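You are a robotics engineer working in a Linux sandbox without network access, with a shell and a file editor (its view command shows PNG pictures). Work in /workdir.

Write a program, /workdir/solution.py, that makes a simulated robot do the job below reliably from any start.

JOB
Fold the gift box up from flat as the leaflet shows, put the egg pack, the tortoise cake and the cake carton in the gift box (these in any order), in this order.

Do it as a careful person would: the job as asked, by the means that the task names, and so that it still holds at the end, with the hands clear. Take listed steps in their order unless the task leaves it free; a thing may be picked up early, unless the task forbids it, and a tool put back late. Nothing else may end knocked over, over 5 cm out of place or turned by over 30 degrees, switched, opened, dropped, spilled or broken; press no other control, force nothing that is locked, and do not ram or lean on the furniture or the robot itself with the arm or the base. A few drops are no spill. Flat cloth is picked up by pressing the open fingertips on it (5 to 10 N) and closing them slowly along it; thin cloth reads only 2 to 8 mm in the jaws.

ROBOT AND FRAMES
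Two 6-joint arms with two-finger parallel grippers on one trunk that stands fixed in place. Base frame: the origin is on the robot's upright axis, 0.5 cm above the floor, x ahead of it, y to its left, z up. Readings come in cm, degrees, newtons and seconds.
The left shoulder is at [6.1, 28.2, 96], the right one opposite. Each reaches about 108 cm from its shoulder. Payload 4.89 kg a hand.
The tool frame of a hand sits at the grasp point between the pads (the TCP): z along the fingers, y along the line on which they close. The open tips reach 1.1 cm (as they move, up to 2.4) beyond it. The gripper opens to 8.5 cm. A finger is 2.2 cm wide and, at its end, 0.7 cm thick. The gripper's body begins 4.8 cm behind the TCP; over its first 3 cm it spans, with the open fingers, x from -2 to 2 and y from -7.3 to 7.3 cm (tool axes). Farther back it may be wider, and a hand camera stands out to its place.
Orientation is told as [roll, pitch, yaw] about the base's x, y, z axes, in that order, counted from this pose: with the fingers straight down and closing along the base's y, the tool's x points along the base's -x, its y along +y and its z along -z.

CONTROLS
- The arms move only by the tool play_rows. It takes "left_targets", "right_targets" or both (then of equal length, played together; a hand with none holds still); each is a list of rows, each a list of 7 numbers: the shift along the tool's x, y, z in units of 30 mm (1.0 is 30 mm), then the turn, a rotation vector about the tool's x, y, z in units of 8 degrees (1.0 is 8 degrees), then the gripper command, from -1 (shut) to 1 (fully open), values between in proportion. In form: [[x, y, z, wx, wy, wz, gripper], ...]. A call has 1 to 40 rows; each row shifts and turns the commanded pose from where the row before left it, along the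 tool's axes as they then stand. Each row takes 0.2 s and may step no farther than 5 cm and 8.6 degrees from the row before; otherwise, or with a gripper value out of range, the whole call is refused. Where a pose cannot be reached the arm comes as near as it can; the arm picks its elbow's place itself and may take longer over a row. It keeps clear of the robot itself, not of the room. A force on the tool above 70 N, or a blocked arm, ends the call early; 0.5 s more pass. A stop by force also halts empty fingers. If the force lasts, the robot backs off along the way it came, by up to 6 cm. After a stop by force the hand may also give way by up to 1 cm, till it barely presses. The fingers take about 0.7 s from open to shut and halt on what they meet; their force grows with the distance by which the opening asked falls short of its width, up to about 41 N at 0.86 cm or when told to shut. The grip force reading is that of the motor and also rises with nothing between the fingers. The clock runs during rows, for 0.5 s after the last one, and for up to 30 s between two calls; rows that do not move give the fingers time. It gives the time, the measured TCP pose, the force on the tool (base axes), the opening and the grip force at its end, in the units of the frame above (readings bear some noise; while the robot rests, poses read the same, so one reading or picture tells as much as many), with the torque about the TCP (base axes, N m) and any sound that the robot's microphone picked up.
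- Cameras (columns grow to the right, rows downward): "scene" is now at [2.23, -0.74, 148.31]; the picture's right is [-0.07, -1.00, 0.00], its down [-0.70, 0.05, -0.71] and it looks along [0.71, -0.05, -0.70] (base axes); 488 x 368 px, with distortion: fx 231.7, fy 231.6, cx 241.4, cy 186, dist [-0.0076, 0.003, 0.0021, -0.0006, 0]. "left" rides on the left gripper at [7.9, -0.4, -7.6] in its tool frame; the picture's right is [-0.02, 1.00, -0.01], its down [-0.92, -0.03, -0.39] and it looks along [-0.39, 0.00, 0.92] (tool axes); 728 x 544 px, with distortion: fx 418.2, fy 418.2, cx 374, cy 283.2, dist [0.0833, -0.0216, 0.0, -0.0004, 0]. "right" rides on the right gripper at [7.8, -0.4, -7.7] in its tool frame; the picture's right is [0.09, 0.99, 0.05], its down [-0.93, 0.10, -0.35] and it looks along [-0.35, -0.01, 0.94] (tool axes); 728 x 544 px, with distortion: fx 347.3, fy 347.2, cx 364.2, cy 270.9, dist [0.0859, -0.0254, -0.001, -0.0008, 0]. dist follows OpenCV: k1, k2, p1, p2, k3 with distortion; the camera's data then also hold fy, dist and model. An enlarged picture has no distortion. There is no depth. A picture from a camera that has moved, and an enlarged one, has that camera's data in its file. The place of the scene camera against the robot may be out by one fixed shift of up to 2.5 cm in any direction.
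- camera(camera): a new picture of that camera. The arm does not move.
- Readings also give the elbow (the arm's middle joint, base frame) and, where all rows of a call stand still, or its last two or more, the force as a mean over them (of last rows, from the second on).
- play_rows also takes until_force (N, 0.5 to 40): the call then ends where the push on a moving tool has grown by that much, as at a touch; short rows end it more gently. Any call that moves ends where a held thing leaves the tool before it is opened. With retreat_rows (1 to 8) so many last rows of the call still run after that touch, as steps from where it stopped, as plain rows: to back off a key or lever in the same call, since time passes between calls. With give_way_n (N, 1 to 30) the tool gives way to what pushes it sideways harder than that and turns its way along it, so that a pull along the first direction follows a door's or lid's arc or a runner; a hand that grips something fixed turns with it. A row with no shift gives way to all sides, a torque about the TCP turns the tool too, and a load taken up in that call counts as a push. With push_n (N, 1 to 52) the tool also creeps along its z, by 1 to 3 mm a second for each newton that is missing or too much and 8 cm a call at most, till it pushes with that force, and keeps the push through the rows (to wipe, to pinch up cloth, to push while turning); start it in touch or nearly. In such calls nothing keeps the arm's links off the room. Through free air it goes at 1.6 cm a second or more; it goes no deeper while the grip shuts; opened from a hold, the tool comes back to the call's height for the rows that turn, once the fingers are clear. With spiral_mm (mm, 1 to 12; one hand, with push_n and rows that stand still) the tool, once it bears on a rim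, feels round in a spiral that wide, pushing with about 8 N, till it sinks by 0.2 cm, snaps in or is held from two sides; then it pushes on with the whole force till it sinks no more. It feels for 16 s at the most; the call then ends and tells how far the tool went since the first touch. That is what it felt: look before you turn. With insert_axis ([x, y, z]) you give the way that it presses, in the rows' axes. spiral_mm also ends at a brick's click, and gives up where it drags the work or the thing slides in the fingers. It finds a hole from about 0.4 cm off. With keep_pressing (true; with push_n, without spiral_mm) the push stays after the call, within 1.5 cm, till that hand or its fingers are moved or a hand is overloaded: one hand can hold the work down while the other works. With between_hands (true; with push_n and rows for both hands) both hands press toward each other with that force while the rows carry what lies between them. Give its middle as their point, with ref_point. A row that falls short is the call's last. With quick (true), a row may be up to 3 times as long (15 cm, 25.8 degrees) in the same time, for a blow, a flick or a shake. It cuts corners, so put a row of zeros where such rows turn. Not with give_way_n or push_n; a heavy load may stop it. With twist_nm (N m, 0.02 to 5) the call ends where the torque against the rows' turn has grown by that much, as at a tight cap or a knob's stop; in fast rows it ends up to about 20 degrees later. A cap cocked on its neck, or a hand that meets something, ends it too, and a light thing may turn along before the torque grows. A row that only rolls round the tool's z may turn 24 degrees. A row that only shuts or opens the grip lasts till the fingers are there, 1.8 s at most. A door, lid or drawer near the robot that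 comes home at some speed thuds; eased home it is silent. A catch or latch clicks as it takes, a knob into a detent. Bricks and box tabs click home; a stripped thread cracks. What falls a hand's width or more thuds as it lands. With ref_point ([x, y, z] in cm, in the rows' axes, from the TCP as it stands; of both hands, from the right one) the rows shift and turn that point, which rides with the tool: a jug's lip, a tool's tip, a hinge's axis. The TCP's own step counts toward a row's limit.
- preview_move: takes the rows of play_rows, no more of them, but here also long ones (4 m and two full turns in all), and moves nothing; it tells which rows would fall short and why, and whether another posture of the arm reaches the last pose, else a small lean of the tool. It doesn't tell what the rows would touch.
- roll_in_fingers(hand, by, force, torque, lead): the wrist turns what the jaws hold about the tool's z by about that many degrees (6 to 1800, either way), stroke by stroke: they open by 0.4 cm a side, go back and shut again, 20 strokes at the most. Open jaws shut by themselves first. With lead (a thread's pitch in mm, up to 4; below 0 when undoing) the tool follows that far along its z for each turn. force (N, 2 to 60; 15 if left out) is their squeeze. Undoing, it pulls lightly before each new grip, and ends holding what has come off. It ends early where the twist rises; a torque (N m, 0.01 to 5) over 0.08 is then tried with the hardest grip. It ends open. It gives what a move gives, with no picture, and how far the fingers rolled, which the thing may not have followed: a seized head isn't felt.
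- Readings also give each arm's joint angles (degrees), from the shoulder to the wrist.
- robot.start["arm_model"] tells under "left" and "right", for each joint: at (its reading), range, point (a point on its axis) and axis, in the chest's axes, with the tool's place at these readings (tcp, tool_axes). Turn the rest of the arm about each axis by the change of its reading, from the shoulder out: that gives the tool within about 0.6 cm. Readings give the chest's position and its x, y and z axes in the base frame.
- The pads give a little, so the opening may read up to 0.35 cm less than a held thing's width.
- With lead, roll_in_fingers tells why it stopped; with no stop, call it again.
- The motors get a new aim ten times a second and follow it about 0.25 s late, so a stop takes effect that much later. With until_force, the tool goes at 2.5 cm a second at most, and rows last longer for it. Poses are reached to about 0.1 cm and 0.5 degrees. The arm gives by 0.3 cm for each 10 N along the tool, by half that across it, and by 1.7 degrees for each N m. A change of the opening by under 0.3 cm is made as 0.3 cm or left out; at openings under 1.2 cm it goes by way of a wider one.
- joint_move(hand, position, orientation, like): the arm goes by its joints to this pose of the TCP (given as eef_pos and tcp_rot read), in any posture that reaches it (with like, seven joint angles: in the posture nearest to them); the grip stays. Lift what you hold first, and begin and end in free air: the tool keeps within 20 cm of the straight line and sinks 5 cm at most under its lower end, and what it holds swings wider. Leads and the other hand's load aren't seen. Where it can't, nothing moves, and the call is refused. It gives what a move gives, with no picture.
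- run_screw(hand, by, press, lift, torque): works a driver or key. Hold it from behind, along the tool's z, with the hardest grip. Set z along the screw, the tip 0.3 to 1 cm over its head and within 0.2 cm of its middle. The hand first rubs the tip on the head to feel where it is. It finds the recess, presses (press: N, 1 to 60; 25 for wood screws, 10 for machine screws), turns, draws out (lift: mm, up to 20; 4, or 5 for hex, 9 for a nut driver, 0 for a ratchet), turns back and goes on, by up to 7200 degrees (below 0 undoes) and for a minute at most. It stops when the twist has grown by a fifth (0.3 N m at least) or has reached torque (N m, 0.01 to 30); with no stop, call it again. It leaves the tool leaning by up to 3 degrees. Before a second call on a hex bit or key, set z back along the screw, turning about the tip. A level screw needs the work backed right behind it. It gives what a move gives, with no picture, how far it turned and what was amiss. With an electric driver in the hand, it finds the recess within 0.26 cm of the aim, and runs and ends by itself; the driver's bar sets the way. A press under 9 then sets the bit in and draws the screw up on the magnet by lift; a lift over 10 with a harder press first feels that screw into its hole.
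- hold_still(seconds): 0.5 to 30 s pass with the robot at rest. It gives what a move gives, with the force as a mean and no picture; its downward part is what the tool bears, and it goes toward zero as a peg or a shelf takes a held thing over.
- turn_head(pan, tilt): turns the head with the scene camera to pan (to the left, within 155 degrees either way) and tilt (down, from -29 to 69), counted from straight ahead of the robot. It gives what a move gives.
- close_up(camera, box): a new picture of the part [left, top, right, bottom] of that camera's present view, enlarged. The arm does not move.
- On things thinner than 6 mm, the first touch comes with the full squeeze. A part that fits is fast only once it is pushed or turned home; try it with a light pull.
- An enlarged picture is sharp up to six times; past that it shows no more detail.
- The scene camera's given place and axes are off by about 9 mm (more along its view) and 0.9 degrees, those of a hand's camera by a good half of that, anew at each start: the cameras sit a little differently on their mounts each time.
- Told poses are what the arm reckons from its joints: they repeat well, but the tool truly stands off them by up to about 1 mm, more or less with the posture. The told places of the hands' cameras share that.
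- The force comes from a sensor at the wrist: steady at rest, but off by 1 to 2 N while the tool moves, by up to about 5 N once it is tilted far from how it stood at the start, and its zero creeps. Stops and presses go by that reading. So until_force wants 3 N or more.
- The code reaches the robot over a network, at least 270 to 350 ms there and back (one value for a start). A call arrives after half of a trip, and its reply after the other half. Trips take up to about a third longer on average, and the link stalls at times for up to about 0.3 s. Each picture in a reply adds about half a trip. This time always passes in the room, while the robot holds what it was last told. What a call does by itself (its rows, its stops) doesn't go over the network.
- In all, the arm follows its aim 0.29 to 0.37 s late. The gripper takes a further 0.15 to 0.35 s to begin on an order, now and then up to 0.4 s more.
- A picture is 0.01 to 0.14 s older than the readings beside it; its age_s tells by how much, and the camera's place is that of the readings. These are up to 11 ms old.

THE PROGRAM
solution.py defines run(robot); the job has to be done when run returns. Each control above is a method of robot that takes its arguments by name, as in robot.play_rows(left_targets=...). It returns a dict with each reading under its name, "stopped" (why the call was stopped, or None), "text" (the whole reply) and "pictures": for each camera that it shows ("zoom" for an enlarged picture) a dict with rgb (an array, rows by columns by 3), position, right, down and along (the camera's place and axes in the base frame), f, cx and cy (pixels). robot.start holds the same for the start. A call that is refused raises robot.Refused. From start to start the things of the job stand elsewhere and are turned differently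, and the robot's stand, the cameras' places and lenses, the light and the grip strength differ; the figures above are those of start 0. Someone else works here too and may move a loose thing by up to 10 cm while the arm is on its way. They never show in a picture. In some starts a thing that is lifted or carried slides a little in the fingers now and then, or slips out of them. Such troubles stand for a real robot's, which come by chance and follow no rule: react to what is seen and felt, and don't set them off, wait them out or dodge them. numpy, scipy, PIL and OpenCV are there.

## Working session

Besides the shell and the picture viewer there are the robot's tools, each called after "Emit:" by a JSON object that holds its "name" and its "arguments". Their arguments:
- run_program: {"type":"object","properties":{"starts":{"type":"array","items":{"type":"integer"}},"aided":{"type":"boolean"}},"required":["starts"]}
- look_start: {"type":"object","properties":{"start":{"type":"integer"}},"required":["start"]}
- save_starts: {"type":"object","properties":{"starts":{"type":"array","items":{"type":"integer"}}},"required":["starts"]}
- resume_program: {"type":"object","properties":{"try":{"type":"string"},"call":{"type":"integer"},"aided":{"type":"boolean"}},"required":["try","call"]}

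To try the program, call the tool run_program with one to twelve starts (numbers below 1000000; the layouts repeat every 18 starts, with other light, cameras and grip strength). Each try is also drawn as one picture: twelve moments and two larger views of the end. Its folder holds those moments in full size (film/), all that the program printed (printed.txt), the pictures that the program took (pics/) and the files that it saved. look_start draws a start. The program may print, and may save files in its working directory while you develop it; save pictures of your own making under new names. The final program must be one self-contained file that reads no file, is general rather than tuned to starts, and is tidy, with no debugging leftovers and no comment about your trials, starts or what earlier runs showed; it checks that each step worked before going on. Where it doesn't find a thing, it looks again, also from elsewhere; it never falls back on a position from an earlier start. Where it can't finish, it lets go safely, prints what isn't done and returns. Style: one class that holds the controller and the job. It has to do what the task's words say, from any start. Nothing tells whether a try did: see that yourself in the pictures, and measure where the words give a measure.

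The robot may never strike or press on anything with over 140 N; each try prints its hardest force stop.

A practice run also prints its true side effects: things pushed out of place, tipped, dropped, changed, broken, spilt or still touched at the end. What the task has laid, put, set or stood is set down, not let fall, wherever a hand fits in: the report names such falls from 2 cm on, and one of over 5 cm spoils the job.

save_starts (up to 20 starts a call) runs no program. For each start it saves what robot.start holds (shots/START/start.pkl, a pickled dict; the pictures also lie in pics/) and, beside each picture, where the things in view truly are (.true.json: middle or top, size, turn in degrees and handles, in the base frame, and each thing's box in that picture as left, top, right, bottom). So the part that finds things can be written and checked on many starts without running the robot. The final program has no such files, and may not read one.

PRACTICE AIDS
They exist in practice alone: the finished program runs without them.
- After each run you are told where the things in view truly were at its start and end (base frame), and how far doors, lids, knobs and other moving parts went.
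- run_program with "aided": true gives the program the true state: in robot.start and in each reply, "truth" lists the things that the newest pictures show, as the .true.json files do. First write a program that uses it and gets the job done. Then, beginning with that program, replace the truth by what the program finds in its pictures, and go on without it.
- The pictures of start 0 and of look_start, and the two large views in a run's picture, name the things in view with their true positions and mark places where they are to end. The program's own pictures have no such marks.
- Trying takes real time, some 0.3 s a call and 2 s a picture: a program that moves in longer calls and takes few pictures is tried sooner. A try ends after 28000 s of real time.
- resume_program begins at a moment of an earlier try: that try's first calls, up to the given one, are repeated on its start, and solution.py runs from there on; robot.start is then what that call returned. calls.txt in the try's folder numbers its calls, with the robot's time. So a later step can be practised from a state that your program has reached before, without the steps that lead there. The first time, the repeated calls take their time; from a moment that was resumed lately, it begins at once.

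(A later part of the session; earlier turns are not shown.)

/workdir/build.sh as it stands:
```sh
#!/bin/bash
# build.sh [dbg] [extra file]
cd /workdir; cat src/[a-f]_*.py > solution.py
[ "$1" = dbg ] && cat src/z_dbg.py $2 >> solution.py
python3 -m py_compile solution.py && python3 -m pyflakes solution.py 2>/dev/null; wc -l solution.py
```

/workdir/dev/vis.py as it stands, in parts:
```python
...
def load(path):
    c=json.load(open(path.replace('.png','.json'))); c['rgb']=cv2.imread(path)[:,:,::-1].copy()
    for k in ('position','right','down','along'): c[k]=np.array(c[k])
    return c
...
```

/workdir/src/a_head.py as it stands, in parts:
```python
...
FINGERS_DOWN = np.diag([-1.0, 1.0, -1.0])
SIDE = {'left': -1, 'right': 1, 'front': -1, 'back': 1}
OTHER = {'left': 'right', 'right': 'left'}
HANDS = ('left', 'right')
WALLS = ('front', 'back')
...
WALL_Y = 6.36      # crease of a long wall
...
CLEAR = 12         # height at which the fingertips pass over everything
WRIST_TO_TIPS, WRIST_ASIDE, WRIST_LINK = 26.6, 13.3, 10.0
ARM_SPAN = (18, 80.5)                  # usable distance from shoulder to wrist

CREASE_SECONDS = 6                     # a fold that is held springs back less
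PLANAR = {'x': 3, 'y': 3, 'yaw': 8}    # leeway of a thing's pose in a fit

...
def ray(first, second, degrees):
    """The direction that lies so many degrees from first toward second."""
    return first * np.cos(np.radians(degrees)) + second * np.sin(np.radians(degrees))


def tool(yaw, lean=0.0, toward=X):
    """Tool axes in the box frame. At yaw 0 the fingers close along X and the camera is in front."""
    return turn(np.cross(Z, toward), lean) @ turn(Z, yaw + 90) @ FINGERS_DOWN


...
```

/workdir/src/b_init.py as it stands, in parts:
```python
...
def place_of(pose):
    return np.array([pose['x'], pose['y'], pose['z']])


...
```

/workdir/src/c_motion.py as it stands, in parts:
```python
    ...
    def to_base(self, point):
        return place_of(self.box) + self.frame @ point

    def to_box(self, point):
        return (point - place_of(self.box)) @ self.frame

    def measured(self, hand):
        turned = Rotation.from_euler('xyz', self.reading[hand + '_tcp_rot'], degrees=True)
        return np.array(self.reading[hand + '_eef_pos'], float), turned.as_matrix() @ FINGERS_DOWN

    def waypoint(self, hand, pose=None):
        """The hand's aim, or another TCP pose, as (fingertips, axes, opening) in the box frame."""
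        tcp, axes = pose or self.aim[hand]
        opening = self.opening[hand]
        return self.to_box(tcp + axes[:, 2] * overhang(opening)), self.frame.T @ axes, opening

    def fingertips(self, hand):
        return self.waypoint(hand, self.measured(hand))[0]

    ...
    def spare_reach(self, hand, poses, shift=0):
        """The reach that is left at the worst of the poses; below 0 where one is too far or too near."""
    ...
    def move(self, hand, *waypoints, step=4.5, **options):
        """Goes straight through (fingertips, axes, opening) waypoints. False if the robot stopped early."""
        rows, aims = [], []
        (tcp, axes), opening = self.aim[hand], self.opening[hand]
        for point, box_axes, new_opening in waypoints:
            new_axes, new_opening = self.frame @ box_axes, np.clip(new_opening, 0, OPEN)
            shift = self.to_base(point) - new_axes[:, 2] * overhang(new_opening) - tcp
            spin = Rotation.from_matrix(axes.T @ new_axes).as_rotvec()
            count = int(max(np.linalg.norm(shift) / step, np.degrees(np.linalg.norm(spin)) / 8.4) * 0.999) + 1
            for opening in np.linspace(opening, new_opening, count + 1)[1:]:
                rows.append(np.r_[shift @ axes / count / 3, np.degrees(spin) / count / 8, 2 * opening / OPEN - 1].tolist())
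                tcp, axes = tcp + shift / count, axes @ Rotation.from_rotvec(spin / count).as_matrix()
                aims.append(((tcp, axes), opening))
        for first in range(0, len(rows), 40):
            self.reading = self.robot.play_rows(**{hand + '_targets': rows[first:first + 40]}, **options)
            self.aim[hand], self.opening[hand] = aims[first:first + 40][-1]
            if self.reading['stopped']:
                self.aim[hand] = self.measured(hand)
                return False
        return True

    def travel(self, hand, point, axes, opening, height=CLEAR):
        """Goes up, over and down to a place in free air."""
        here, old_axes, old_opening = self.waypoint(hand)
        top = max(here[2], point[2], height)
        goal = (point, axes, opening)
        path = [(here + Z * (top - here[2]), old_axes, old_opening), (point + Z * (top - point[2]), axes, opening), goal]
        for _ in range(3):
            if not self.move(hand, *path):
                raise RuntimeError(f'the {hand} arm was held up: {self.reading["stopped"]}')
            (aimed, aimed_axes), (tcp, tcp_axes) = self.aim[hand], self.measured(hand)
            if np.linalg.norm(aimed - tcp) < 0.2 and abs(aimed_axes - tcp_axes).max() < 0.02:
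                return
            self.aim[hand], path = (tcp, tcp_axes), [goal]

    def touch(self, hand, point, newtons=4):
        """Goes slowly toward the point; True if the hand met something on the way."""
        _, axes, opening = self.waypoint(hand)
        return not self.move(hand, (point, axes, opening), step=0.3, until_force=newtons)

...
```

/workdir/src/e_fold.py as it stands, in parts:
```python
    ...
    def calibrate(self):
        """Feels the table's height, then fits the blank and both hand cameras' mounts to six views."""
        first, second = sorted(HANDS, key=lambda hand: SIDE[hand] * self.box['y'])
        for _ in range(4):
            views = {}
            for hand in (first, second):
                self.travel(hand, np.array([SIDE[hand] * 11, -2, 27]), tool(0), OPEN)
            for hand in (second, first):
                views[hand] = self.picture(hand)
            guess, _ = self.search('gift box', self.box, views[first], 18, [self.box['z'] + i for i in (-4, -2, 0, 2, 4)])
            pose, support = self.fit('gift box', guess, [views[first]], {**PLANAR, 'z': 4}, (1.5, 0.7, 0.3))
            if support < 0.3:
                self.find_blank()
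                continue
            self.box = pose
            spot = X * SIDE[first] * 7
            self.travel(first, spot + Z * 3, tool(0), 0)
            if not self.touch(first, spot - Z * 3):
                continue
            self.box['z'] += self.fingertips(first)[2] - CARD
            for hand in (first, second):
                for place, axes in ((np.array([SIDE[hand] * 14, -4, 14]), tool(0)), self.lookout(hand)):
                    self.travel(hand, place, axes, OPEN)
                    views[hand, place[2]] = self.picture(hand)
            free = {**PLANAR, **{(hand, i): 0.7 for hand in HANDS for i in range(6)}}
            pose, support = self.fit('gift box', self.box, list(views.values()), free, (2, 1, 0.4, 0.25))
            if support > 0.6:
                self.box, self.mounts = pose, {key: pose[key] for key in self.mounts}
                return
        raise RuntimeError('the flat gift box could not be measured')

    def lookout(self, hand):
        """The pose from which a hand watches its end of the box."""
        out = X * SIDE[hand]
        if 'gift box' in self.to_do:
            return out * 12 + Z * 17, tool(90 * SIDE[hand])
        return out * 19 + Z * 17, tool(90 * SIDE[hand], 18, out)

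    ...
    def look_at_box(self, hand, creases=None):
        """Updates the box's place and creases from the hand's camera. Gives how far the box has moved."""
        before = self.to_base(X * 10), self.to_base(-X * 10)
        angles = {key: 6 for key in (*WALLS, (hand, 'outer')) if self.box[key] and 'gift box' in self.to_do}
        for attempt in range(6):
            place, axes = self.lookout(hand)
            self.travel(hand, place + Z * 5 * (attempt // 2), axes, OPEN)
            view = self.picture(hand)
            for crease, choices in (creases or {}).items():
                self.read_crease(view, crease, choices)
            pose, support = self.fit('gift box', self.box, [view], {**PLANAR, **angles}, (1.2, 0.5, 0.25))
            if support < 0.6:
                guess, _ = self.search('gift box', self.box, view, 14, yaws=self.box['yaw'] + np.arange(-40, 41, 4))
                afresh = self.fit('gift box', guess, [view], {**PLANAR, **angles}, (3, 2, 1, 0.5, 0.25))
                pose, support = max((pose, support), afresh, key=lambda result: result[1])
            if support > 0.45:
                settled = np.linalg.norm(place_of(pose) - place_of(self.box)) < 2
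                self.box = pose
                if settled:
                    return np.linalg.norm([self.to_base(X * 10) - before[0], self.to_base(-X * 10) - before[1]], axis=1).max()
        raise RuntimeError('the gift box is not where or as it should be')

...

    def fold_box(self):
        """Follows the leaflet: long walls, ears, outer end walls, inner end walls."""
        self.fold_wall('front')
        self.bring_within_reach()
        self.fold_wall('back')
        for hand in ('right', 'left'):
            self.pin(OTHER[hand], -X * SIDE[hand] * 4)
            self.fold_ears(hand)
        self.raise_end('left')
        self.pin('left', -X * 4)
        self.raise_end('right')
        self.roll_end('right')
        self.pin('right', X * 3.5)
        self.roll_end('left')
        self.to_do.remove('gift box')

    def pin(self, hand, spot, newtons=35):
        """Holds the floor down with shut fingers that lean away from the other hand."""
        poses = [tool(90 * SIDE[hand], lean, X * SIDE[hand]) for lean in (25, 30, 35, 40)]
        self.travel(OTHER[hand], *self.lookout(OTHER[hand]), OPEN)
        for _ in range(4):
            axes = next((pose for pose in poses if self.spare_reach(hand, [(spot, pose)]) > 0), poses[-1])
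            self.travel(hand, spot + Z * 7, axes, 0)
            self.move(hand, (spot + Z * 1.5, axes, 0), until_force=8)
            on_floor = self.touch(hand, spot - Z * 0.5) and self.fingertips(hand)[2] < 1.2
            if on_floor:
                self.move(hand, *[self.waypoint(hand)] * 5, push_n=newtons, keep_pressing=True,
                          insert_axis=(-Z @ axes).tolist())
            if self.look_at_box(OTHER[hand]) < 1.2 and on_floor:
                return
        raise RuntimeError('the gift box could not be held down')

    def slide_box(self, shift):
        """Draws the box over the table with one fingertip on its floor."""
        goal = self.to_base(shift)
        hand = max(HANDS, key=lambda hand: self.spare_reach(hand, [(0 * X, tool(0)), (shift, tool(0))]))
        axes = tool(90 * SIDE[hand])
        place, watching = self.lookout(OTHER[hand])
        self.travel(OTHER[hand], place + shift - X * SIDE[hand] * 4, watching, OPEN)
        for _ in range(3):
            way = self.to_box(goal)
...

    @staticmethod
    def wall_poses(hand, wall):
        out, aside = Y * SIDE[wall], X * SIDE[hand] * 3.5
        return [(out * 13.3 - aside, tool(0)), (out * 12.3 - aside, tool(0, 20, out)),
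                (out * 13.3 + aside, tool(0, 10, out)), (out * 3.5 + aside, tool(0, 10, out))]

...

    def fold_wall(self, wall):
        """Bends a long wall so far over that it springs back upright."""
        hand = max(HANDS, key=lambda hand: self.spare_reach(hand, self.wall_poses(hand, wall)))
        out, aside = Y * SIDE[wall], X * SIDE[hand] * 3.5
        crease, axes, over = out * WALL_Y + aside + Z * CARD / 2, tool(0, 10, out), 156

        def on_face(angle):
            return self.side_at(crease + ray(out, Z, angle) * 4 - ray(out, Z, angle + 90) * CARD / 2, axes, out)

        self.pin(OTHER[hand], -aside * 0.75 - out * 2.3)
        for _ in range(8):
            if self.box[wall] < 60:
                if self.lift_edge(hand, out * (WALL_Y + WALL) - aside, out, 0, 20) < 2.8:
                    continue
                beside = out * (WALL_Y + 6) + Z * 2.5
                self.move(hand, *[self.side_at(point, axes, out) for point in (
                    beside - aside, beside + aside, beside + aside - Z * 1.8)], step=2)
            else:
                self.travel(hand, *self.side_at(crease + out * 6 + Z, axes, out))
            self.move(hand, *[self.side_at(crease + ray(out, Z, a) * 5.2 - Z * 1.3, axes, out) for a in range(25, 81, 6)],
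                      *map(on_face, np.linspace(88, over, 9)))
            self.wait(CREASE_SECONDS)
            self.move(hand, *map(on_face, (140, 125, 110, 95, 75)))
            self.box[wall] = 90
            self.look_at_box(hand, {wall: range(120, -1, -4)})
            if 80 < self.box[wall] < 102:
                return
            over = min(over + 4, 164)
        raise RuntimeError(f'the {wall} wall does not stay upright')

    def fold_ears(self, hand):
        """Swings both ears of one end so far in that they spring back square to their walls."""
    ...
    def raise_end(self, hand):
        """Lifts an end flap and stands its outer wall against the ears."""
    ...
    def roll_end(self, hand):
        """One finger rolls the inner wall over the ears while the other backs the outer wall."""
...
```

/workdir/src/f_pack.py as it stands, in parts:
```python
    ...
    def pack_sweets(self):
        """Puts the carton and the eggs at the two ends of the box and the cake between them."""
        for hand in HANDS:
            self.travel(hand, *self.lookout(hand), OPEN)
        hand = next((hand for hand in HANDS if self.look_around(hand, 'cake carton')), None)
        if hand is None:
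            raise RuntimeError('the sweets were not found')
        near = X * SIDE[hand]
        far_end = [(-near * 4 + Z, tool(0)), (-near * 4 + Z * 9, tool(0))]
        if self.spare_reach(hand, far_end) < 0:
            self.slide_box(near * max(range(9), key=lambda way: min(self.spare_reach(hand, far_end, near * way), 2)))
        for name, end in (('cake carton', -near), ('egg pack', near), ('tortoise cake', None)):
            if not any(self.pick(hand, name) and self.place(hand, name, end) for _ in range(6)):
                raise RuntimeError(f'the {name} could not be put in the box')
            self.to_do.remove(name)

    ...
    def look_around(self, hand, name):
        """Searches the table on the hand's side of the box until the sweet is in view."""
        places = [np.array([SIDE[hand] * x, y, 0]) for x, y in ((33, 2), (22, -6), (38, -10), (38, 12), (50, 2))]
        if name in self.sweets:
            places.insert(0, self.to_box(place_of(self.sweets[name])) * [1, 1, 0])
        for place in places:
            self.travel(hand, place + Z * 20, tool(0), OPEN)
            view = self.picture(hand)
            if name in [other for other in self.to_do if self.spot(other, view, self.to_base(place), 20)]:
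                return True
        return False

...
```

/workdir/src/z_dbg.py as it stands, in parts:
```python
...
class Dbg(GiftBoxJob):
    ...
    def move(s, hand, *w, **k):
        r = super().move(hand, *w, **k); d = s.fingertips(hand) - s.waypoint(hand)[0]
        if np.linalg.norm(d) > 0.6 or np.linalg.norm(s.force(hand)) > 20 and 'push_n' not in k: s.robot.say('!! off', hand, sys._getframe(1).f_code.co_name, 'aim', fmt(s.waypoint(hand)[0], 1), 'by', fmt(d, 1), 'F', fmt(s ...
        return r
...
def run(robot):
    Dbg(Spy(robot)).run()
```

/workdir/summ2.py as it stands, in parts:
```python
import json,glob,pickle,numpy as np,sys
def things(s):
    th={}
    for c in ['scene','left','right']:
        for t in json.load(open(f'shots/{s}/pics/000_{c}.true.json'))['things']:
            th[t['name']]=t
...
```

```bash
cd /workdir && python3 - <<'EOF'
p='/workdir/src/c_motion.py'; s=open(p).read()
s=s.replace('''        """Goes straight through (fingertips, axes, opening) waypoints. False if the robot stopped early."""''','''        """Goes straight through (fingertips, axes, opening) waypoints. False if the robot was stopped."""''')
s=s.replace('''            if self.reading['stopped']:
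                self.aim[hand] = self.measured(hand)
                return False
''','''            if self.reading['stopped'] or 'out of reach' in self.reading['text']:
                self.aim[hand] = self.measured(hand)
            if self.reading['stopped']:
                return False
''')
s=s.replace('''    def travel(self, hand, point, axes, opening, height=CLEAR):
        """Goes up, over and down to a place in free air."""''','''    def travel(self, hand, point, axes, opening, height=CLEAR, leeway=1.0):
        """Goes up, over and down to within leeway of a place in free air."""''')
old=s[s.index("            (aimed, aimed_axes), (tcp, tcp_axes)"):s.index("    def touch(")]
s=s.replace(old,'''            reached, reached_axes, _ = self.waypoint(hand, self.measured(hand))
            if np.linalg.norm(reached - point) < 0.2 and abs(reached_axes - axes).max() < 0.02:
                return
            self.aim[hand], path = self.measured(hand), [goal]
        if np.linalg.norm(reached - point) > leeway:
            raise RuntimeError(f'the {hand} hand cannot reach its work')

''')
open(p,'w').write(s)
p='/workdir/src/e_fold.py'; s=open(p).read()
s=s.replace('''    def pin(self, hand, spot, newtons=35):
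        """Holds the floor down with shut fingers that lean away from the other hand."""
        poses = [tool(90 * SIDE[hand], lean, X * SIDE[hand]) for lean in (25, 30, 35, 40)]
''','''    def pin(self, hand, spot, backward=0):
        """Holds the floor down with shut fingers that lean away from the other hand."""
        away = ray(X * SIDE[hand], Y, backward)
        poses = [tool(90 * SIDE[hand], lean / abs(away[0]), away) for lean in (25, 30, 35)]
''').replace("push_n=newtons, keep_pressing","push_n=35, keep_pressing")
s=s.replace('''        hand = max(HANDS, key=lambda hand: self.spare_reach(hand, self.wall_poses(hand, wall)))
        out,''','''        hand = max(self.hands_by_distance(), key=lambda hand: min(self.spare_reach(hand, self.wall_poses(hand, wall)), 0))
        out,''')
s=s.replace('''        self.pin(OTHER[hand], -aside * 0.75 - out * 2.3)
''','''        self.pin(OTHER[hand], -aside - out * 2.3, backward=0 if hand == self.hands_by_distance()[0] else 40)
''')
s=s.replace('''        first, second = sorted(HANDS, key=lambda hand: SIDE[hand] * self.box['y'])
''','''        first, second = self.hands_by_distance()
''')
s=s.replace('''    def lookout(self, hand):''','''    def hands_by_distance(self):
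        return sorted(HANDS, key=lambda hand: SIDE[hand] * self.box['y'])

    def lookout(self, hand):''')
open(p,'w').write(s)
p='/workdir/src/a_head.py'; s=open(p).read()
s=s.replace("ARM_SPAN = (18, 80.5)","ARM_SPAN = (17, 80.5)")
open(p,'w').write(s)
EOF
cat > kin.py <<'EOF'
# offline dry run: reach and clearance of the planned motion
import sys,glob,pickle,numpy as np
from summ2 import things
exec(''.join(open(f).read() for f in sorted(glob.glob('src/[a-f]_*.py'))))
def body(hand,tcp,R,g):
    base=np.array([6,-42*SIDE[hand],96.]); z=R[:,2]; W=tcp-24.2*z; w=W-base
    rho=np.sqrt(max(w[:2]@w[:2]-13.3**2,1)); a=np.arctan2(w[1],w[0])-SIDE[hand]*np.arctan2(13.3,rho)
    u=np.array([np.cos(a),np.sin(a),0]); n=np.cross(Z,u)*SIDE[hand]
    k=np.array([-z[2],z@u]); k/=np.linalg.norm(k); A=u*k[0]+Z*k[1]
    W1=W-10*A; F=W1-13.3*n; d=F-base; L=np.linalg.norm(d)
    el=np.arctan2(d[2],d@u)+np.arccos(np.clip((42.5**2+L*L-39.2**2)/(2*42.5*L),-1,1)); E=base+42.5*(u*np.cos(el)+Z*np.sin(el))
    y=R[:,1]; x=R[:,0]; hl=4.3+g/8.5
    caps=[('upper',base+13.7*n,E+13.7*n,5.5),('fore',E,F,4.3),('w1',F-5.5*n,W1,4),('w2',W1-4*A,W,4),('w3',W-4*z,W+13*z,4),('knuck',tcp-6.3*z-hl*y,tcp-6.3*z+hl*y,2),
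      ('cam',tcp-9*z+7.5*x,tcp-9*z-3.7*x,2)]+[('fing',tcp+s*(g/2+.3)*y+1.2*z,tcp+s*(g/2+.3)*y-4*z,1.1) for s in (-1,1)]
    P=[];r=[];nm=[]
    for c,p,q,rad in caps:
        m=int(np.linalg.norm(q-p)/1.5)+2; P.append(np.linspace(p,q,m)); r+=[rad]*m; nm+=[c]*m
    return np.vstack(P),np.array(r),nm,L
class R0:
    Refused=ZeroDivisionError
    def __init__(s,n): s.start=pickle.load(open(f'shots/{n}/start.pkl','rb')); s.worst={}
    def hold_still(s,**k): return s.job.reading
    def play_rows(s,**k):
        j=s.job; hand='left' if 'left_targets' in k else 'right'; p,R=j.aim[hand]
        f=sys._getframe(2); st=[]
        while f.f_code.co_name!='run': st.append(f.f_code.co_name); f=f.f_back
        tag='/'.join(x for x in st[::-1] if x not in('fold_box','pack_sweets','<genexpr>'))+':'+hand[0]
        Po,ro,no,_=body(OTHER[hand],*j.aim[OTHER[hand]],j.opening[OTHER[hand]]); stopped=None
        for row in k[hand+'_targets']:
            p=p+R@np.array(row[:3])*3; R=R@Rotation.from_rotvec(np.radians(row[3:6])*8).as_matrix(); g=(row[6]+1)*4.25
            P,r,nm,L=body(hand,p,R,g)
            D=np.linalg.norm(P[:,None]-Po[None],axis=-1)-r[:,None]-ro[None]; i,m=np.unravel_index(D.argmin(),D.shape)
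            Q=(P-s.o)@j.frame; leaf=np.where((Q[:,2]<26.5+r)&(abs(Q[:,0])<26+r),20.5-0.17*abs(Q[:,0])+0.39*np.minimum(Q[:,2],26.5)-Q[:,1]-r*1.07,99)
            for key,v,t in (('arms',D.min(),f'{tag} {nm[i]}-{no[m]}'),('far',81.5-L,tag),('near',L-15.5,tag),('leaf',leaf.min(),f'{tag} {nm[leaf.argmin()]}')):
                if v<s.worst.get((key,tag),(99,))[0]: s.worst[key,tag]=(v,t)
            if 'until_force' in k and (p+R[:,2]*2.41)[2]<j.box['z']+0.1: stopped='x'; break
        return {**j.reading,'stopped':stopped,'text':'',hand+'_eef_pos':p,hand+'_tcp_rot':Rotation.from_matrix(R@FINGERS_DOWN).as_euler('xyz',degrees=True),hand+'_grip_width':max(g,.7),hand+'_grasp_force':10}
exec(open('dev/dry.py').read())
for n in map(int,sys.argv[1:]) if sys.argv[1:] else range(18):
    r=R0(n); j=r.job=Dry(r); j.th=things(n); b=j.th['gift box']
    r.o=np.array([*b['centre'][:2],b['foot_top_z'][0]]); j.run()
    print(n,'moved',np.round((place_of(j.box)-r.o)@j.frame,0)[:2],'; '.join(f'{k[0]} {v:.1f} {t}' for k,(v,t) in sorted(r.worst.items(),key=lambda kv:kv[1][0]) if v<{'arms':1.0,'leaf':0}.get(k[0],0.3))[:520])
EOF
cat > dev/dry.py <<'EOF'
class Dry(GiftBoxJob):
    def picture(s,c,*a): return {'camera':c}
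    def true(s,name,pose):
        t=s.th[name]; return {**pose,**s.mounts,'x':t['centre'][0],'y':t['centre'][1],'z':t['foot_top_z'][0],'yaw':t['yaw']}
    def search(s,name,pose,*a,**k): return s.true(name,pose),2
    def fit(s,name,pose,*a,**k): return {**pose,**s.mounts},1
    def read_crease(s,view,crease,angles):
        if crease[1] in WALLS: s.box[crease]=85
    def lift_edge(s,*a): s.k=0; super().lift_edge(*a); return 9
    def force(s,hand):
        s.k=getattr(s,'k',0)+1; p=s.fingertips(hand)*[1,1,0]; return p/np.linalg.norm(p)*s.k*2.5
EOF
time python3 kin.py
```

```text
0 moved [-5. -7.] 
1 moved [ -6. -14.] far -5.8 calibrate/travel:l; far 0.1 fold_wall/pin/travel:l
2 moved [-8. -8.] far -2.2 calibrate/travel:l; arms -1.5 fold_wall/lift_edge/lift_edge:r w2-w3; arms -1.2 fold_wall/lift_edge/lift_edge/touch:r w2-w3; arms -1.0 fold_wall/lift_edge/lift_edge/travel:r w2-w2
3 moved [0. 0.] 
4 moved [0. 0.] 
5 moved [0. 0.] 
6 moved [0. 0.] 
7 moved [0. 0.] 
8 moved [0. 0.] 
9 moved [0. 0.] 
10 moved [0. 0.] 
11 moved [0. 0.] 
12 moved [0. 0.] 
13 moved [0. 0.] 
14 moved [0. 0.] 
15 moved [0. 0.] arms -4.7 fold_wall/lift_edge/lift_edge:l w3-upper; arms -3.6 fold_wall:l w2-upper; near -3.5 fold_ears/travel:r; arms -3.2 fold_wall/lift_edge/lift_edge/travel:l w2-upper; near -2.5 fold_ears:r; arms -0.3 fold_wall/look_at_box/travel:l w3-upper; arms 0.6 fold_wall/lift_edge/lift_edge/touch:l w1-upper
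16 moved [0. 0.] 
17 moved [0. 0.] 
real	0m16.537s
user	0m16.013s
sys	0m0.571s
```

```bash
cd /workdir && python3 - <<'EOF'
p='/workdir/src/e_fold.py'; s=open(p).read()
def sub(a,b,new):
    global s
    i=s.index(a); j=s.index(b,i); s=s[:i]+new+s[j:]
sub("    def fold_box(self):","    @staticmethod\n    def side_at",'''    def fold_box(self):
        """Follows the leaflet: long walls, ears, outer end walls, inner end walls."""
        home, near = place_of(self.box), self.hands_by_distance()[0]
        far = OTHER[near]
        for wall in sorted(WALLS, key=lambda wall: self.spare_reach(near, self.wall_poses(near, wall)) < 0):
            self.bring_within_reach({near: self.wall_poses(near, wall)}, home)
            self.fold_wall(near, wall)
        self.bring_within_reach({hand: self.end_poses(hand) for hand in HANDS}, home)
        for hand in (near, far):
            self.pin(OTHER[hand], -X * SIDE[hand] * 4, 22)
            self.fold_ears(hand)
        self.raise_end(far)
        self.pin(far, X * SIDE[far] * 4.5, 22)
        self.raise_end(near)
        self.roll_end(near)
        self.pin(near, X * SIDE[near] * 4, 22)
        self.roll_end(far)
        self.to_do.remove('gift box')

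    def pin(self, hand, spot, lean):
        """Holds the floor down with shut fingers that lean away from the other hand."""
        axes = tool(90 * SIDE[hand], lean, X * SIDE[hand])
        self.go_to_see(OTHER[hand], *self.lookout(OTHER[hand]))
        for _ in range(4):
            self.travel(hand, spot + Z * 7, axes, 0)
            self.move(hand, (spot + Z * 1.5, axes, 0), until_force=8)
            on_floor = self.touch(hand, spot - Z * 0.5) and self.fingertips(hand)[2] < 1.2
            if on_floor:
                self.move(hand, *[self.waypoint(hand)] * 5, push_n=35, keep_pressing=True,
                          insert_axis=(-Z @ axes).tolist())
            if self.look_at_box(OTHER[hand]) < 1.2 and on_floor:
                return
        raise RuntimeError('the gift box could not be held down')

    @staticmethod
    def wall_poses(hand, wall):
        out, aside = Y * SIDE[wall], X * SIDE[hand] * 3.5
        return [(out * 13.3 - aside, tool(0)), (out * 12.3 - aside, tool(0, 20, out)),
                (out * 13.3 + aside, tool(0, 10, out))]

    @staticmethod
    def end_poses(hand):
        out = X * SIDE[hand]
        at_ears = [(out * x + Y * y, tool(0)) for x, y in ((12, 10), (12, -10), (6, 3.5), (6, -3.5))]
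        return at_ears + [(out * 22, tool(90 * SIDE[hand], 20, out))]

    def bring_within_reach(self, work, home):
        """Slides the blank to the front or back, into the room that a raised wall has freed, if the work needs it."""
        def spare(way):
            return min(self.spare_reach(hand, poses, Y * way) for hand, poses in work.items())

        if spare(0) > 0:
            return
        hand, away = self.hands_by_distance()[0], -self.to_box(home)[1]
        front, back = (13.5 if self.box[wall] > 60 else 3 for wall in WALLS)
        way = max(sorted(np.linspace(-front, back, 55) - away, key=abs), key=lambda way: min(spare(way), 1))
        while away + way < -7 and way < -1:
            front_edge = Y * (way - WALL_Y + 1.5)
            self.travel(hand, front_edge + Z * 0.7 + X * SIDE[hand] * (0 if way < -5 else 24), tool(0), 0)
            if self.touch(hand, self.waypoint(hand)[0] - Z * 1.4):
                break
            way += 2
        self.slide_box(Y * way)

    def slide_box(self, shift):
        """Draws the box over the table with the fingertips on its floor."""
        goal, (hand, other) = self.to_base(shift), self.hands_by_distance()
        axes = tool(90 * SIDE[hand])
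        for _ in range(3):
            way = self.to_box(goal) * SLIDE_CREEP
            if np.linalg.norm(way) < 1:
                return
            place, watching = self.lookout(other)
            self.go_to_see(other, place + way + X * SIDE[other] * 4, watching)
            self.travel(hand, Z * 7, axes, 0)
            if self.touch(hand, -Z * 0.5) and self.fingertips(hand)[2] < 0.7:
                here = self.waypoint(hand)
                self.move(hand, here, here, here, (here[0] + way, axes, 0), step=0.6, push_n=10)
                self.box['x'], self.box['y'], _ = self.to_base(self.fingertips(hand) / SLIDE_CREEP)
            self.look_at_box(hand)

''')
sub("    def fold_wall(self, wall):","        out, aside = Y * SIDE[wall], X * SIDE[hand] * 3.5\n        crease",'''    def fold_wall(self, hand, wall):
        """Bends a long wall so far over that it springs back upright."""
''')
s=s.replace("-aside - out * 2.3, backward=0 if hand == self.hands_by_distance()[0] else 40)","-aside - out * 2.3, 32)")
s=s.replace('''    def read_crease(''','''    def go_to_see(self, hand, place, axes):
        """Takes the open hand to a viewpoint, or as near to it as the arm reaches."""
        homeward = self.to_box(np.add(self.reading['chest position'], -Y * SIDE[hand] * 42)) * [1, 1, 0]
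        places = [place + homeward * share for share in np.arange(0, 0.2, 0.01)]
        self.travel(hand, next((p for p in places if self.spare_reach(hand, [(p, axes)]) > 0), place),
                    axes, OPEN, leeway=10)

    def read_crease(''')
s=s.replace("self.travel(hand, np.array([SIDE[hand] * 11, -2, 27]), tool(0), OPEN)","self.go_to_see(hand, np.array([SIDE[hand] * 11, -2, 27]), tool(0))")
s=s.replace("self.travel(hand, place, axes, OPEN)","self.go_to_see(hand, place, axes)")
s=s.replace("self.travel(hand, place + Z * 5 * (attempt // 2), axes, OPEN)","self.go_to_see(hand, place + Z * 5 * (attempt // 2), axes)")
open(p,'w').write(s)
p='/workdir/src/f_pack.py'; s=open(p).read()
s=s.replace("self.travel(hand, *self.lookout(hand), OPEN)","self.go_to_see(hand, *self.lookout(hand))").replace("self.travel(hand, place + Z * 20, tool(0), OPEN)","self.go_to_see(hand, place + Z * 20, tool(0))")
open(p,'w').write(s)
p='/workdir/src/a_head.py'; s=open(p).read()
s=s.replace("PLANAR =","SLIDE_CREEP = 1.16                     # a fingertip goes this much farther than the card under it\nPLANAR =")
open(p,'w').write(s)
EOF
python3 kin.py 0 1 2 3 4 15 17; ./build.sh dbg
```

```text
0 moved [-5. -7.] 
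1 moved [ -7. -13.] far -2.1 calibrate/go_to_see/travel:l
2 moved [-8. -8.] far -1.2 calibrate/go_to_see/travel:l
3 moved [0. 0.] 
4 moved [-0.  1.] 
15 moved [-8.  9.] leaf -1.4 fold_ears/travel:r cam; leaf -1.4 fold_ears/travel:l cam; leaf -0.6 fold_ears:r cam; leaf -0.6 fold_ears:l cam
17 moved [0. 0.] 
904 solution.py
```

Emit:
{"name": "run_program", "arguments": {"starts": [17], "aided": true}}

```text
start 17: the program ran to its end; ended at 432 s after 184 calls; force stops 0; side effects: none; picture: runs/025_start17/film.png
truly, at the start (base frame, cm): gift box middle [59.8, -19.8, 74.4], turned -83.0 degrees; egg pack middle [66.4, 16.6, 77.4], turned -122.0 degrees; gift box inside top [60.2, -19.8, 74.5], turned -83.0 degrees; tortoise cake middle [56.6, 16.1, 76.0], turned 60.0 degrees; cake carton middle [47.8, 18.0, 76.8], turned -171.0 degrees; sweets tray middle [57.0, 17.0, 75.0], turned -100.0 degrees; gift box front wall middle [51.0, -21.0, 74.4], turned to 0.0 degrees (shut 90.0, open 0.0); gift box right front ear middle [52.7, -33.0, 74.4], turned to 0.0 degrees (shut 90.0, open 0.0); gift box right outer wall middle [61.4, -31.9, 74.4], turned to 0.0 degrees (shut 90.0, open 0.0); gift box right wall top middle [61.8, -34.7, 74.4], turned to 0.0 degrees (shut 90.0, open 0.0); gift box right inner wall middle [62.1, -37.5, 74.4], turned to 0.0 degrees (shut 90.0, open 0.0); gift box left front ear middle [49.6, -8.9, 74.4], turned to 0.0 degrees (shut 90.0, open 0.0); gift box left inner wall middle [57.5, -2.1, 74.4], turned to 0.0 degrees (shut 90.0, open 0.0); gift box left outer wall middle [58.3, -7.7, 74.4], turned to 0.0 degrees (shut 90.0, open 0.0); gift box back wall middle [68.7, -18.7, 74.4], turned to 0.0 degrees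 (shut 90.0, open 0.0); gift box right back ear middle [70.1, -30.7, 74.4], turned to 0.0 degrees (shut 90.0, open 0.0)
truly, at the end (base frame, cm): gift box middle [60.5, -20.7, 74.4], turned -83.0 degrees; egg pack middle [66.4, 16.6, 77.4], turned -122.0 degrees; gift box inside top [60.9, -20.7, 74.5], turned -83.0 degrees; tortoise cake middle [56.6, 16.1, 76.0], turned 60.0 degrees; cake carton middle [47.8, 18.0, 76.8], turned -171.0 degrees; gift box right inner wall middle [62.3, -34.7, 81.2], turned to 18.0 degrees (shut 90.0, open 0.0); gift box left inner wall middle [58.5, -5.4, 80.1], turned to 17.2 degrees (shut 90.0, open 0.0); gift box right wall top middle [62.1, -33.7, 78.6], turned to 1.4 degrees (shut 90.0, open 0.0); gift box left front ear middle [55.5, -11.7, 77.1], turned to 84.3 degrees (shut 90.0, open 0.0); gift box left back ear middle [63.1, -10.7, 77.2], turned to 84.4 degrees (shut 90.0, open 0.0); gift box left wall top middle [58.7, -7.0, 77.8], turned to 1.2 degrees (shut 90.0, open 0.0); gift box right back ear middle [65.5, -29.8, 77.2], turned to 84.3 degrees (shut 90.0, open 0.0); gift box right front ear middle [57.9, -30.7, 77.1], turned to 85.1 degrees (shut 90.0, open 0.0); gift box right outer wall middle [61.9, -31.9, 76.4], turned to 50.0 degrees (shut 90.0, open 0.0); gift box left outer wall middle [59.0, -9.2, 76.0], turned to 38.2 degrees (shut 90.0, open 0.0); gift box front wall middle [54.0, -21.6, 77.0], turned to 84.7 degrees (shut 90.0, open 0.0)
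truly, parts that move: gift box front wall turns from 90 (shut) to 0 (open) degrees: 0 at the start, 0 to 152.3 on the way, 84.7 at the end; gift box right front ear turns from 90 (shut) to 0 (open) degrees: 0 at the start, -38.5 to 145 on the way, 85.1 at the end; gift box right outer wall turns from 90 (shut) to 0 (open) degrees: 0 at the start, -0.1 to 89.9 on the way, 50 at the end; gift box right wall top turns from 90 (shut) to 0 (open) degrees: 0 at the start, -0.2 to 9.3 on the way, 1.4 at the end; gift box right inner wall turns from 90 (shut) to 0 (open) degrees: 0 at the start, 0 to 40.6 on the way, 18 at the end; gift box left front ear turns from 90 (shut) to 0 (open) degrees: 0 at the start, -38.5 to 143.6 on the way, 84.3 at the end; gift box left inner wall turns from 90 (shut) to 0 (open) degrees: 0 at the start, 0 to 40.3 on the way, 17.2 at the end; gift box left outer wall turns from 90 (shut) to 0 (open) degrees: 0 at the start, -0.1 to 85.1 on the way, 38.2 at the end
Stopped: the right end wall does not come up
Not done: folding the gift box
Not done: putting the cake carton in the box
Not done: putting the egg pack in the box
Not done: putting the tortoise cake in the box
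```

```bash
cd /workdir; d=$(ls -d runs/* | tail -1); cat $d/log.txt
```

```text
  1    0      search gift box 1.47
  1    0      fit gift box scene err=(3.41,0.88,0.25) yaw-0.1 q=1.00 
  5    8      search gift box 1.19
  5    8      fit gift box right err=(0.27,0.08,1.56) yaw-0.0 q=0.99 
 15   30      fit gift box left err=(0.02,0.07,0.02) yaw+0.2 q=0.90 0=0.26 1=0.45 2=0.48 3=0.06 4=-0.02 5=0.22 0=-0.00 1=-0.44 2=1.47 3=0.15 4=0.54 5=-0.20
 15   30 calibrate@1 -> None | 
 22   46      fit gift box right err=(0.05,-0.02,0.02) yaw+0.2 q=0.99 
 22   46 pin@15 left -> None | 
 27   58 lift_edge@22 right -> 10.4 | FW=46
 30   72 wait@29 -> None | FW=152 LFE=-38 RFE=-38
 33   78      fit gift box right err=(0.05,0.00,0.02) yaw+0.3 q=0.88 front=89.20
 33   78 fold_wall@15 right front -> None | FW=89 LFE=-17 RFE=-17
 35   82 !! off left travel aim (-3.5,-2.3,7.0) by (0.0,-0.0,-1.9) F (-1,0,1)
 41   92      fit gift box right err=(0.04,-0.02,0.02) yaw+0.4 q=0.88 front=87.25
 41   92 pin@33 left -> None | FW=87 LFE=-17 RFE=-17
 47  106 lift_edge@41 right -> 8.0 | BW=48 FW=87 LFE=-17 RFE=-17
 50  120 wait@49 -> None | BW=152 FW=87 LBE=-39 LFE=-17 RBE=-39 RFE=-17
 53  126      fit gift box right err=(-0.04,0.09,0.02) yaw+0.1 q=0.76 front=86.26 back=89.43
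 53  126 fold_wall@33 right back -> None | BW=89 FW=87 LBE=-18 LFE=-17 RBE=-18 RFE=-17
 55  131 !! off left travel aim (-4.0,-0.0,7.0) by (0.1,-0.0,-1.8) F (-1,1,-0)
 61  140      fit gift box right err=(0.05,0.01,0.02) yaw+0.2 q=0.76 front=86.40 back=89.36
 61  140 pin@53 left -> None | BW=89 FW=87 LBE=-18 LFE=-17 RBE=-18 RFE=-17
 64  156 wait@63 -> None | BW=89 FW=86 LBE=-18 LFE=-17 RBE=-18 RFE=145
 68  171 wait@67 -> None | BW=88 FW=85 LBE=-18 LFE=-17 RBE=143 RFE=85
 71  177      fit gift box right err=(-0.02,0.10,0.02) yaw-0.0 q=0.98 front=84.69 back=86.49
 71  177 fold_ears@61 right -> None | BW=86 FW=85 LBE=-18 LFE=-17 RBE=84 RFE=85
 72  180 !! off left travel aim (-12.0,-0.0,17.0) by (0.0,-0.1,-1.8) F (-1,0,-1)
 79  194      fit gift box left err=(0.01,0.09,0.02) yaw+0.2 q=0.69 front=85.22 back=85.99
 79  194 pin@71 right -> None | BW=86 FW=85 LBE=-18 LFE=-17 RBE=84 RFE=85
 82  210 wait@81 -> None | BW=86 FW=87 LBE=-18 LFE=144 RBE=84 RFE=85
 86  225 wait@85 -> None | BW=86 FW=86 LBE=144 LFE=84 RBE=84 RFE=85
 89  231      fit gift box left err=(0.00,0.06,0.02) yaw+0.3 q=0.85 front=86.13 back=85.60
 89  231 fold_ears@79 left -> None | BW=86 FW=86 LBE=85 LFE=84 RBE=84 RFE=85
 96  244 lift_edge@89 left -> 11.5 | BW=86 FW=86 LBE=84 LFE=84 LIW=40 LWT=9 RBE=84 RFE=85
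 98  251 wait@97 -> None | BW=86 FW=86 LBE=84 LFE=84 LIW=15 RBE=84 RFE=85
101  255      fit gift box left err=(0.13,0.03,0.02) yaw+0.4 q=0.80 front=85.77 back=85.86 outer=5.92
108  268 lift_edge@101 left -> 2.2 | BW=86 FW=86 LBE=84 LFE=84 LIW=32 LOW=9 LWT=9 RBE=84 RFE=85
110  274 wait@109 -> None | BW=85 FW=85 LBE=89 LFE=89 LIW=29 LOW=85 LWT=8 RBE=84 RFE=85
113  278      fit gift box left err=(-0.10,0.05,0.02) yaw+0.5 q=0.72 front=85.50 back=84.85 outer=54.73
113  278 raise_end@89 left -> None | BW=85 FW=85 LBE=85 LFE=84 LIW=17 LOW=45 LWT=1 RBE=84 RFE=85
114  282 !! off right travel aim (12.0,-0.0,17.0) by (-0.0,-0.0,-1.3) F (-1,-0,0)
121  296      fit gift box right err=(0.01,0.09,0.02) yaw+0.2 q=0.99 front=84.54 back=85.12
121  296 pin@113 left -> None | BW=85 FW=85 LBE=84 LFE=84 LIW=19 LOW=39 LWT=2 RBE=84 RFE=85
129  310 lift_edge@121 right -> 11.5 | BW=85 FW=85 LBE=84 LFE=84 LIW=19 LOW=38 LWT=2 RBE=84 RFE=85 RIW=41 RWT=9
131  317 wait@130 -> None | BW=85 FW=85 LBE=84 LFE=84 LIW=19 LOW=38 LWT=2 RBE=84 RFE=85 RIW=41
134  321      fit gift box right err=(-0.11,0.04,0.02) yaw+0.1 q=0.83 front=84.26 back=85.38 outer=5.81
141  334 lift_edge@134 right -> 1.0 | BW=85 FW=85 LBE=84 LFE=84 LIW=19 LOW=38 LWT=2 RBE=84 RFE=85 RIW=32 ROW=9 RWT=9
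143  340 wait@142 -> None | BW=84 FW=85 LBE=84 LFE=84 LIW=19 LOW=38 LWT=2 RBE=88 RFE=89 RIW=32 ROW=83 RWT=9
146  344      fit gift box right err=(0.02,0.05,0.02) yaw+0.1 q=0.53 front=84.28 back=84.78 outer=29.34
146  344      search gift box 1.04
146  344      fit gift box right err=(0.03,0.32,0.02) yaw+0.2 q=0.50 front=81.13 back=87.82 outer=23.60
149  354 wait@148 -> None | BW=84 FW=85 LBE=84 LFE=84 LIW=20 LOW=38 LWT=2 RBE=89 RFE=89 RIW=23 ROW=89 RWT=4
152  358      fit gift box right err=(0.03,0.08,0.02) yaw+0.1 q=0.52 front=83.95 back=84.89 outer=30.88
152  358      search gift box 1.08
152  358      fit gift box right err=(0.05,0.48,0.02) yaw+0.1 q=0.45 front=79.13 back=89.52 outer=23.29
155  368 wait@154 -> None | BW=84 FW=85 LBE=84 LFE=84 LIW=20 LOW=38 LWT=2 RBE=90 RFE=90 RIW=21 ROW=90 RWT=3
158  372      fit gift box right err=(0.02,0.07,0.02) yaw+0.1 q=0.51 front=84.15 back=84.40 outer=32.29
158  372      search gift box 1.07
158  372      fit gift box right err=(0.02,0.08,0.02) yaw+0.1 q=0.51 front=84.01 back=84.53 outer=32.26
161  382 wait@160 -> None | BW=84 FW=85 LBE=84 LFE=84 LIW=20 LOW=38 LWT=2 RBE=90 RFE=90 RIW=22 ROW=89 RWT=4
164  386      fit gift box right err=(0.02,0.08,0.02) yaw+0.0 q=0.50 front=84.14 back=84.31 outer=32.17
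164  386      search gift box 1.05
164  386      fit gift box right err=(0.05,0.21,0.02) yaw+0.1 q=0.51 front=82.60 back=85.69 outer=31.78
167  396 wait@166 -> None | BW=84 FW=85 LBE=84 LFE=84 LIW=20 LOW=38 LWT=2 RBE=89 RFE=89 RIW=22 ROW=89 RWT=4
170  399      fit gift box right err=(-0.04,0.16,0.02) yaw+0.0 q=0.54 front=83.35 back=84.98 outer=32.11
170  399      search gift box 1.10
170  399      fit gift box right err=(-0.04,0.17,0.02) yaw+0.0 q=0.54 front=83.32 back=85.01 outer=32.10
173  409 wait@172 -> None | BW=84 FW=85 LBE=84 LFE=84 LIW=20 LOW=38 LWT=2 RBE=90 RFE=90 RIW=21 ROW=89 RWT=3
176  413      fit gift box right err=(-0.02,0.14,0.02) yaw+0.1 q=0.53 front=83.57 back=84.72 outer=32.40
176  413      search gift box 1.10
176  413      fit gift box right err=(-0.00,0.34,0.02) yaw+0.1 q=0.49 front=81.20 back=87.06 outer=29.86
179  423 wait@178 -> None | BW=84 FW=85 LBE=84 LFE=84 LIW=20 LOW=38 LWT=2 RBE=89 RFE=90 RIW=21 ROW=89 RWT=3
182  427      fit gift box right err=(-0.00,0.13,0.02) yaw+0.0 q=0.52 front=83.61 back=84.57 outer=31.36
182  427      search gift box 1.08
182  427      fit gift box right err=(0.00,0.60,0.02) yaw+0.0 q=0.45 front=78.02 back=89.90 outer=24.31
183  430 !! off left let_go aim (-5.5,-0.1,24.0) by (0.0,-0.1,-1.9) F (-1,1,-1)
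```

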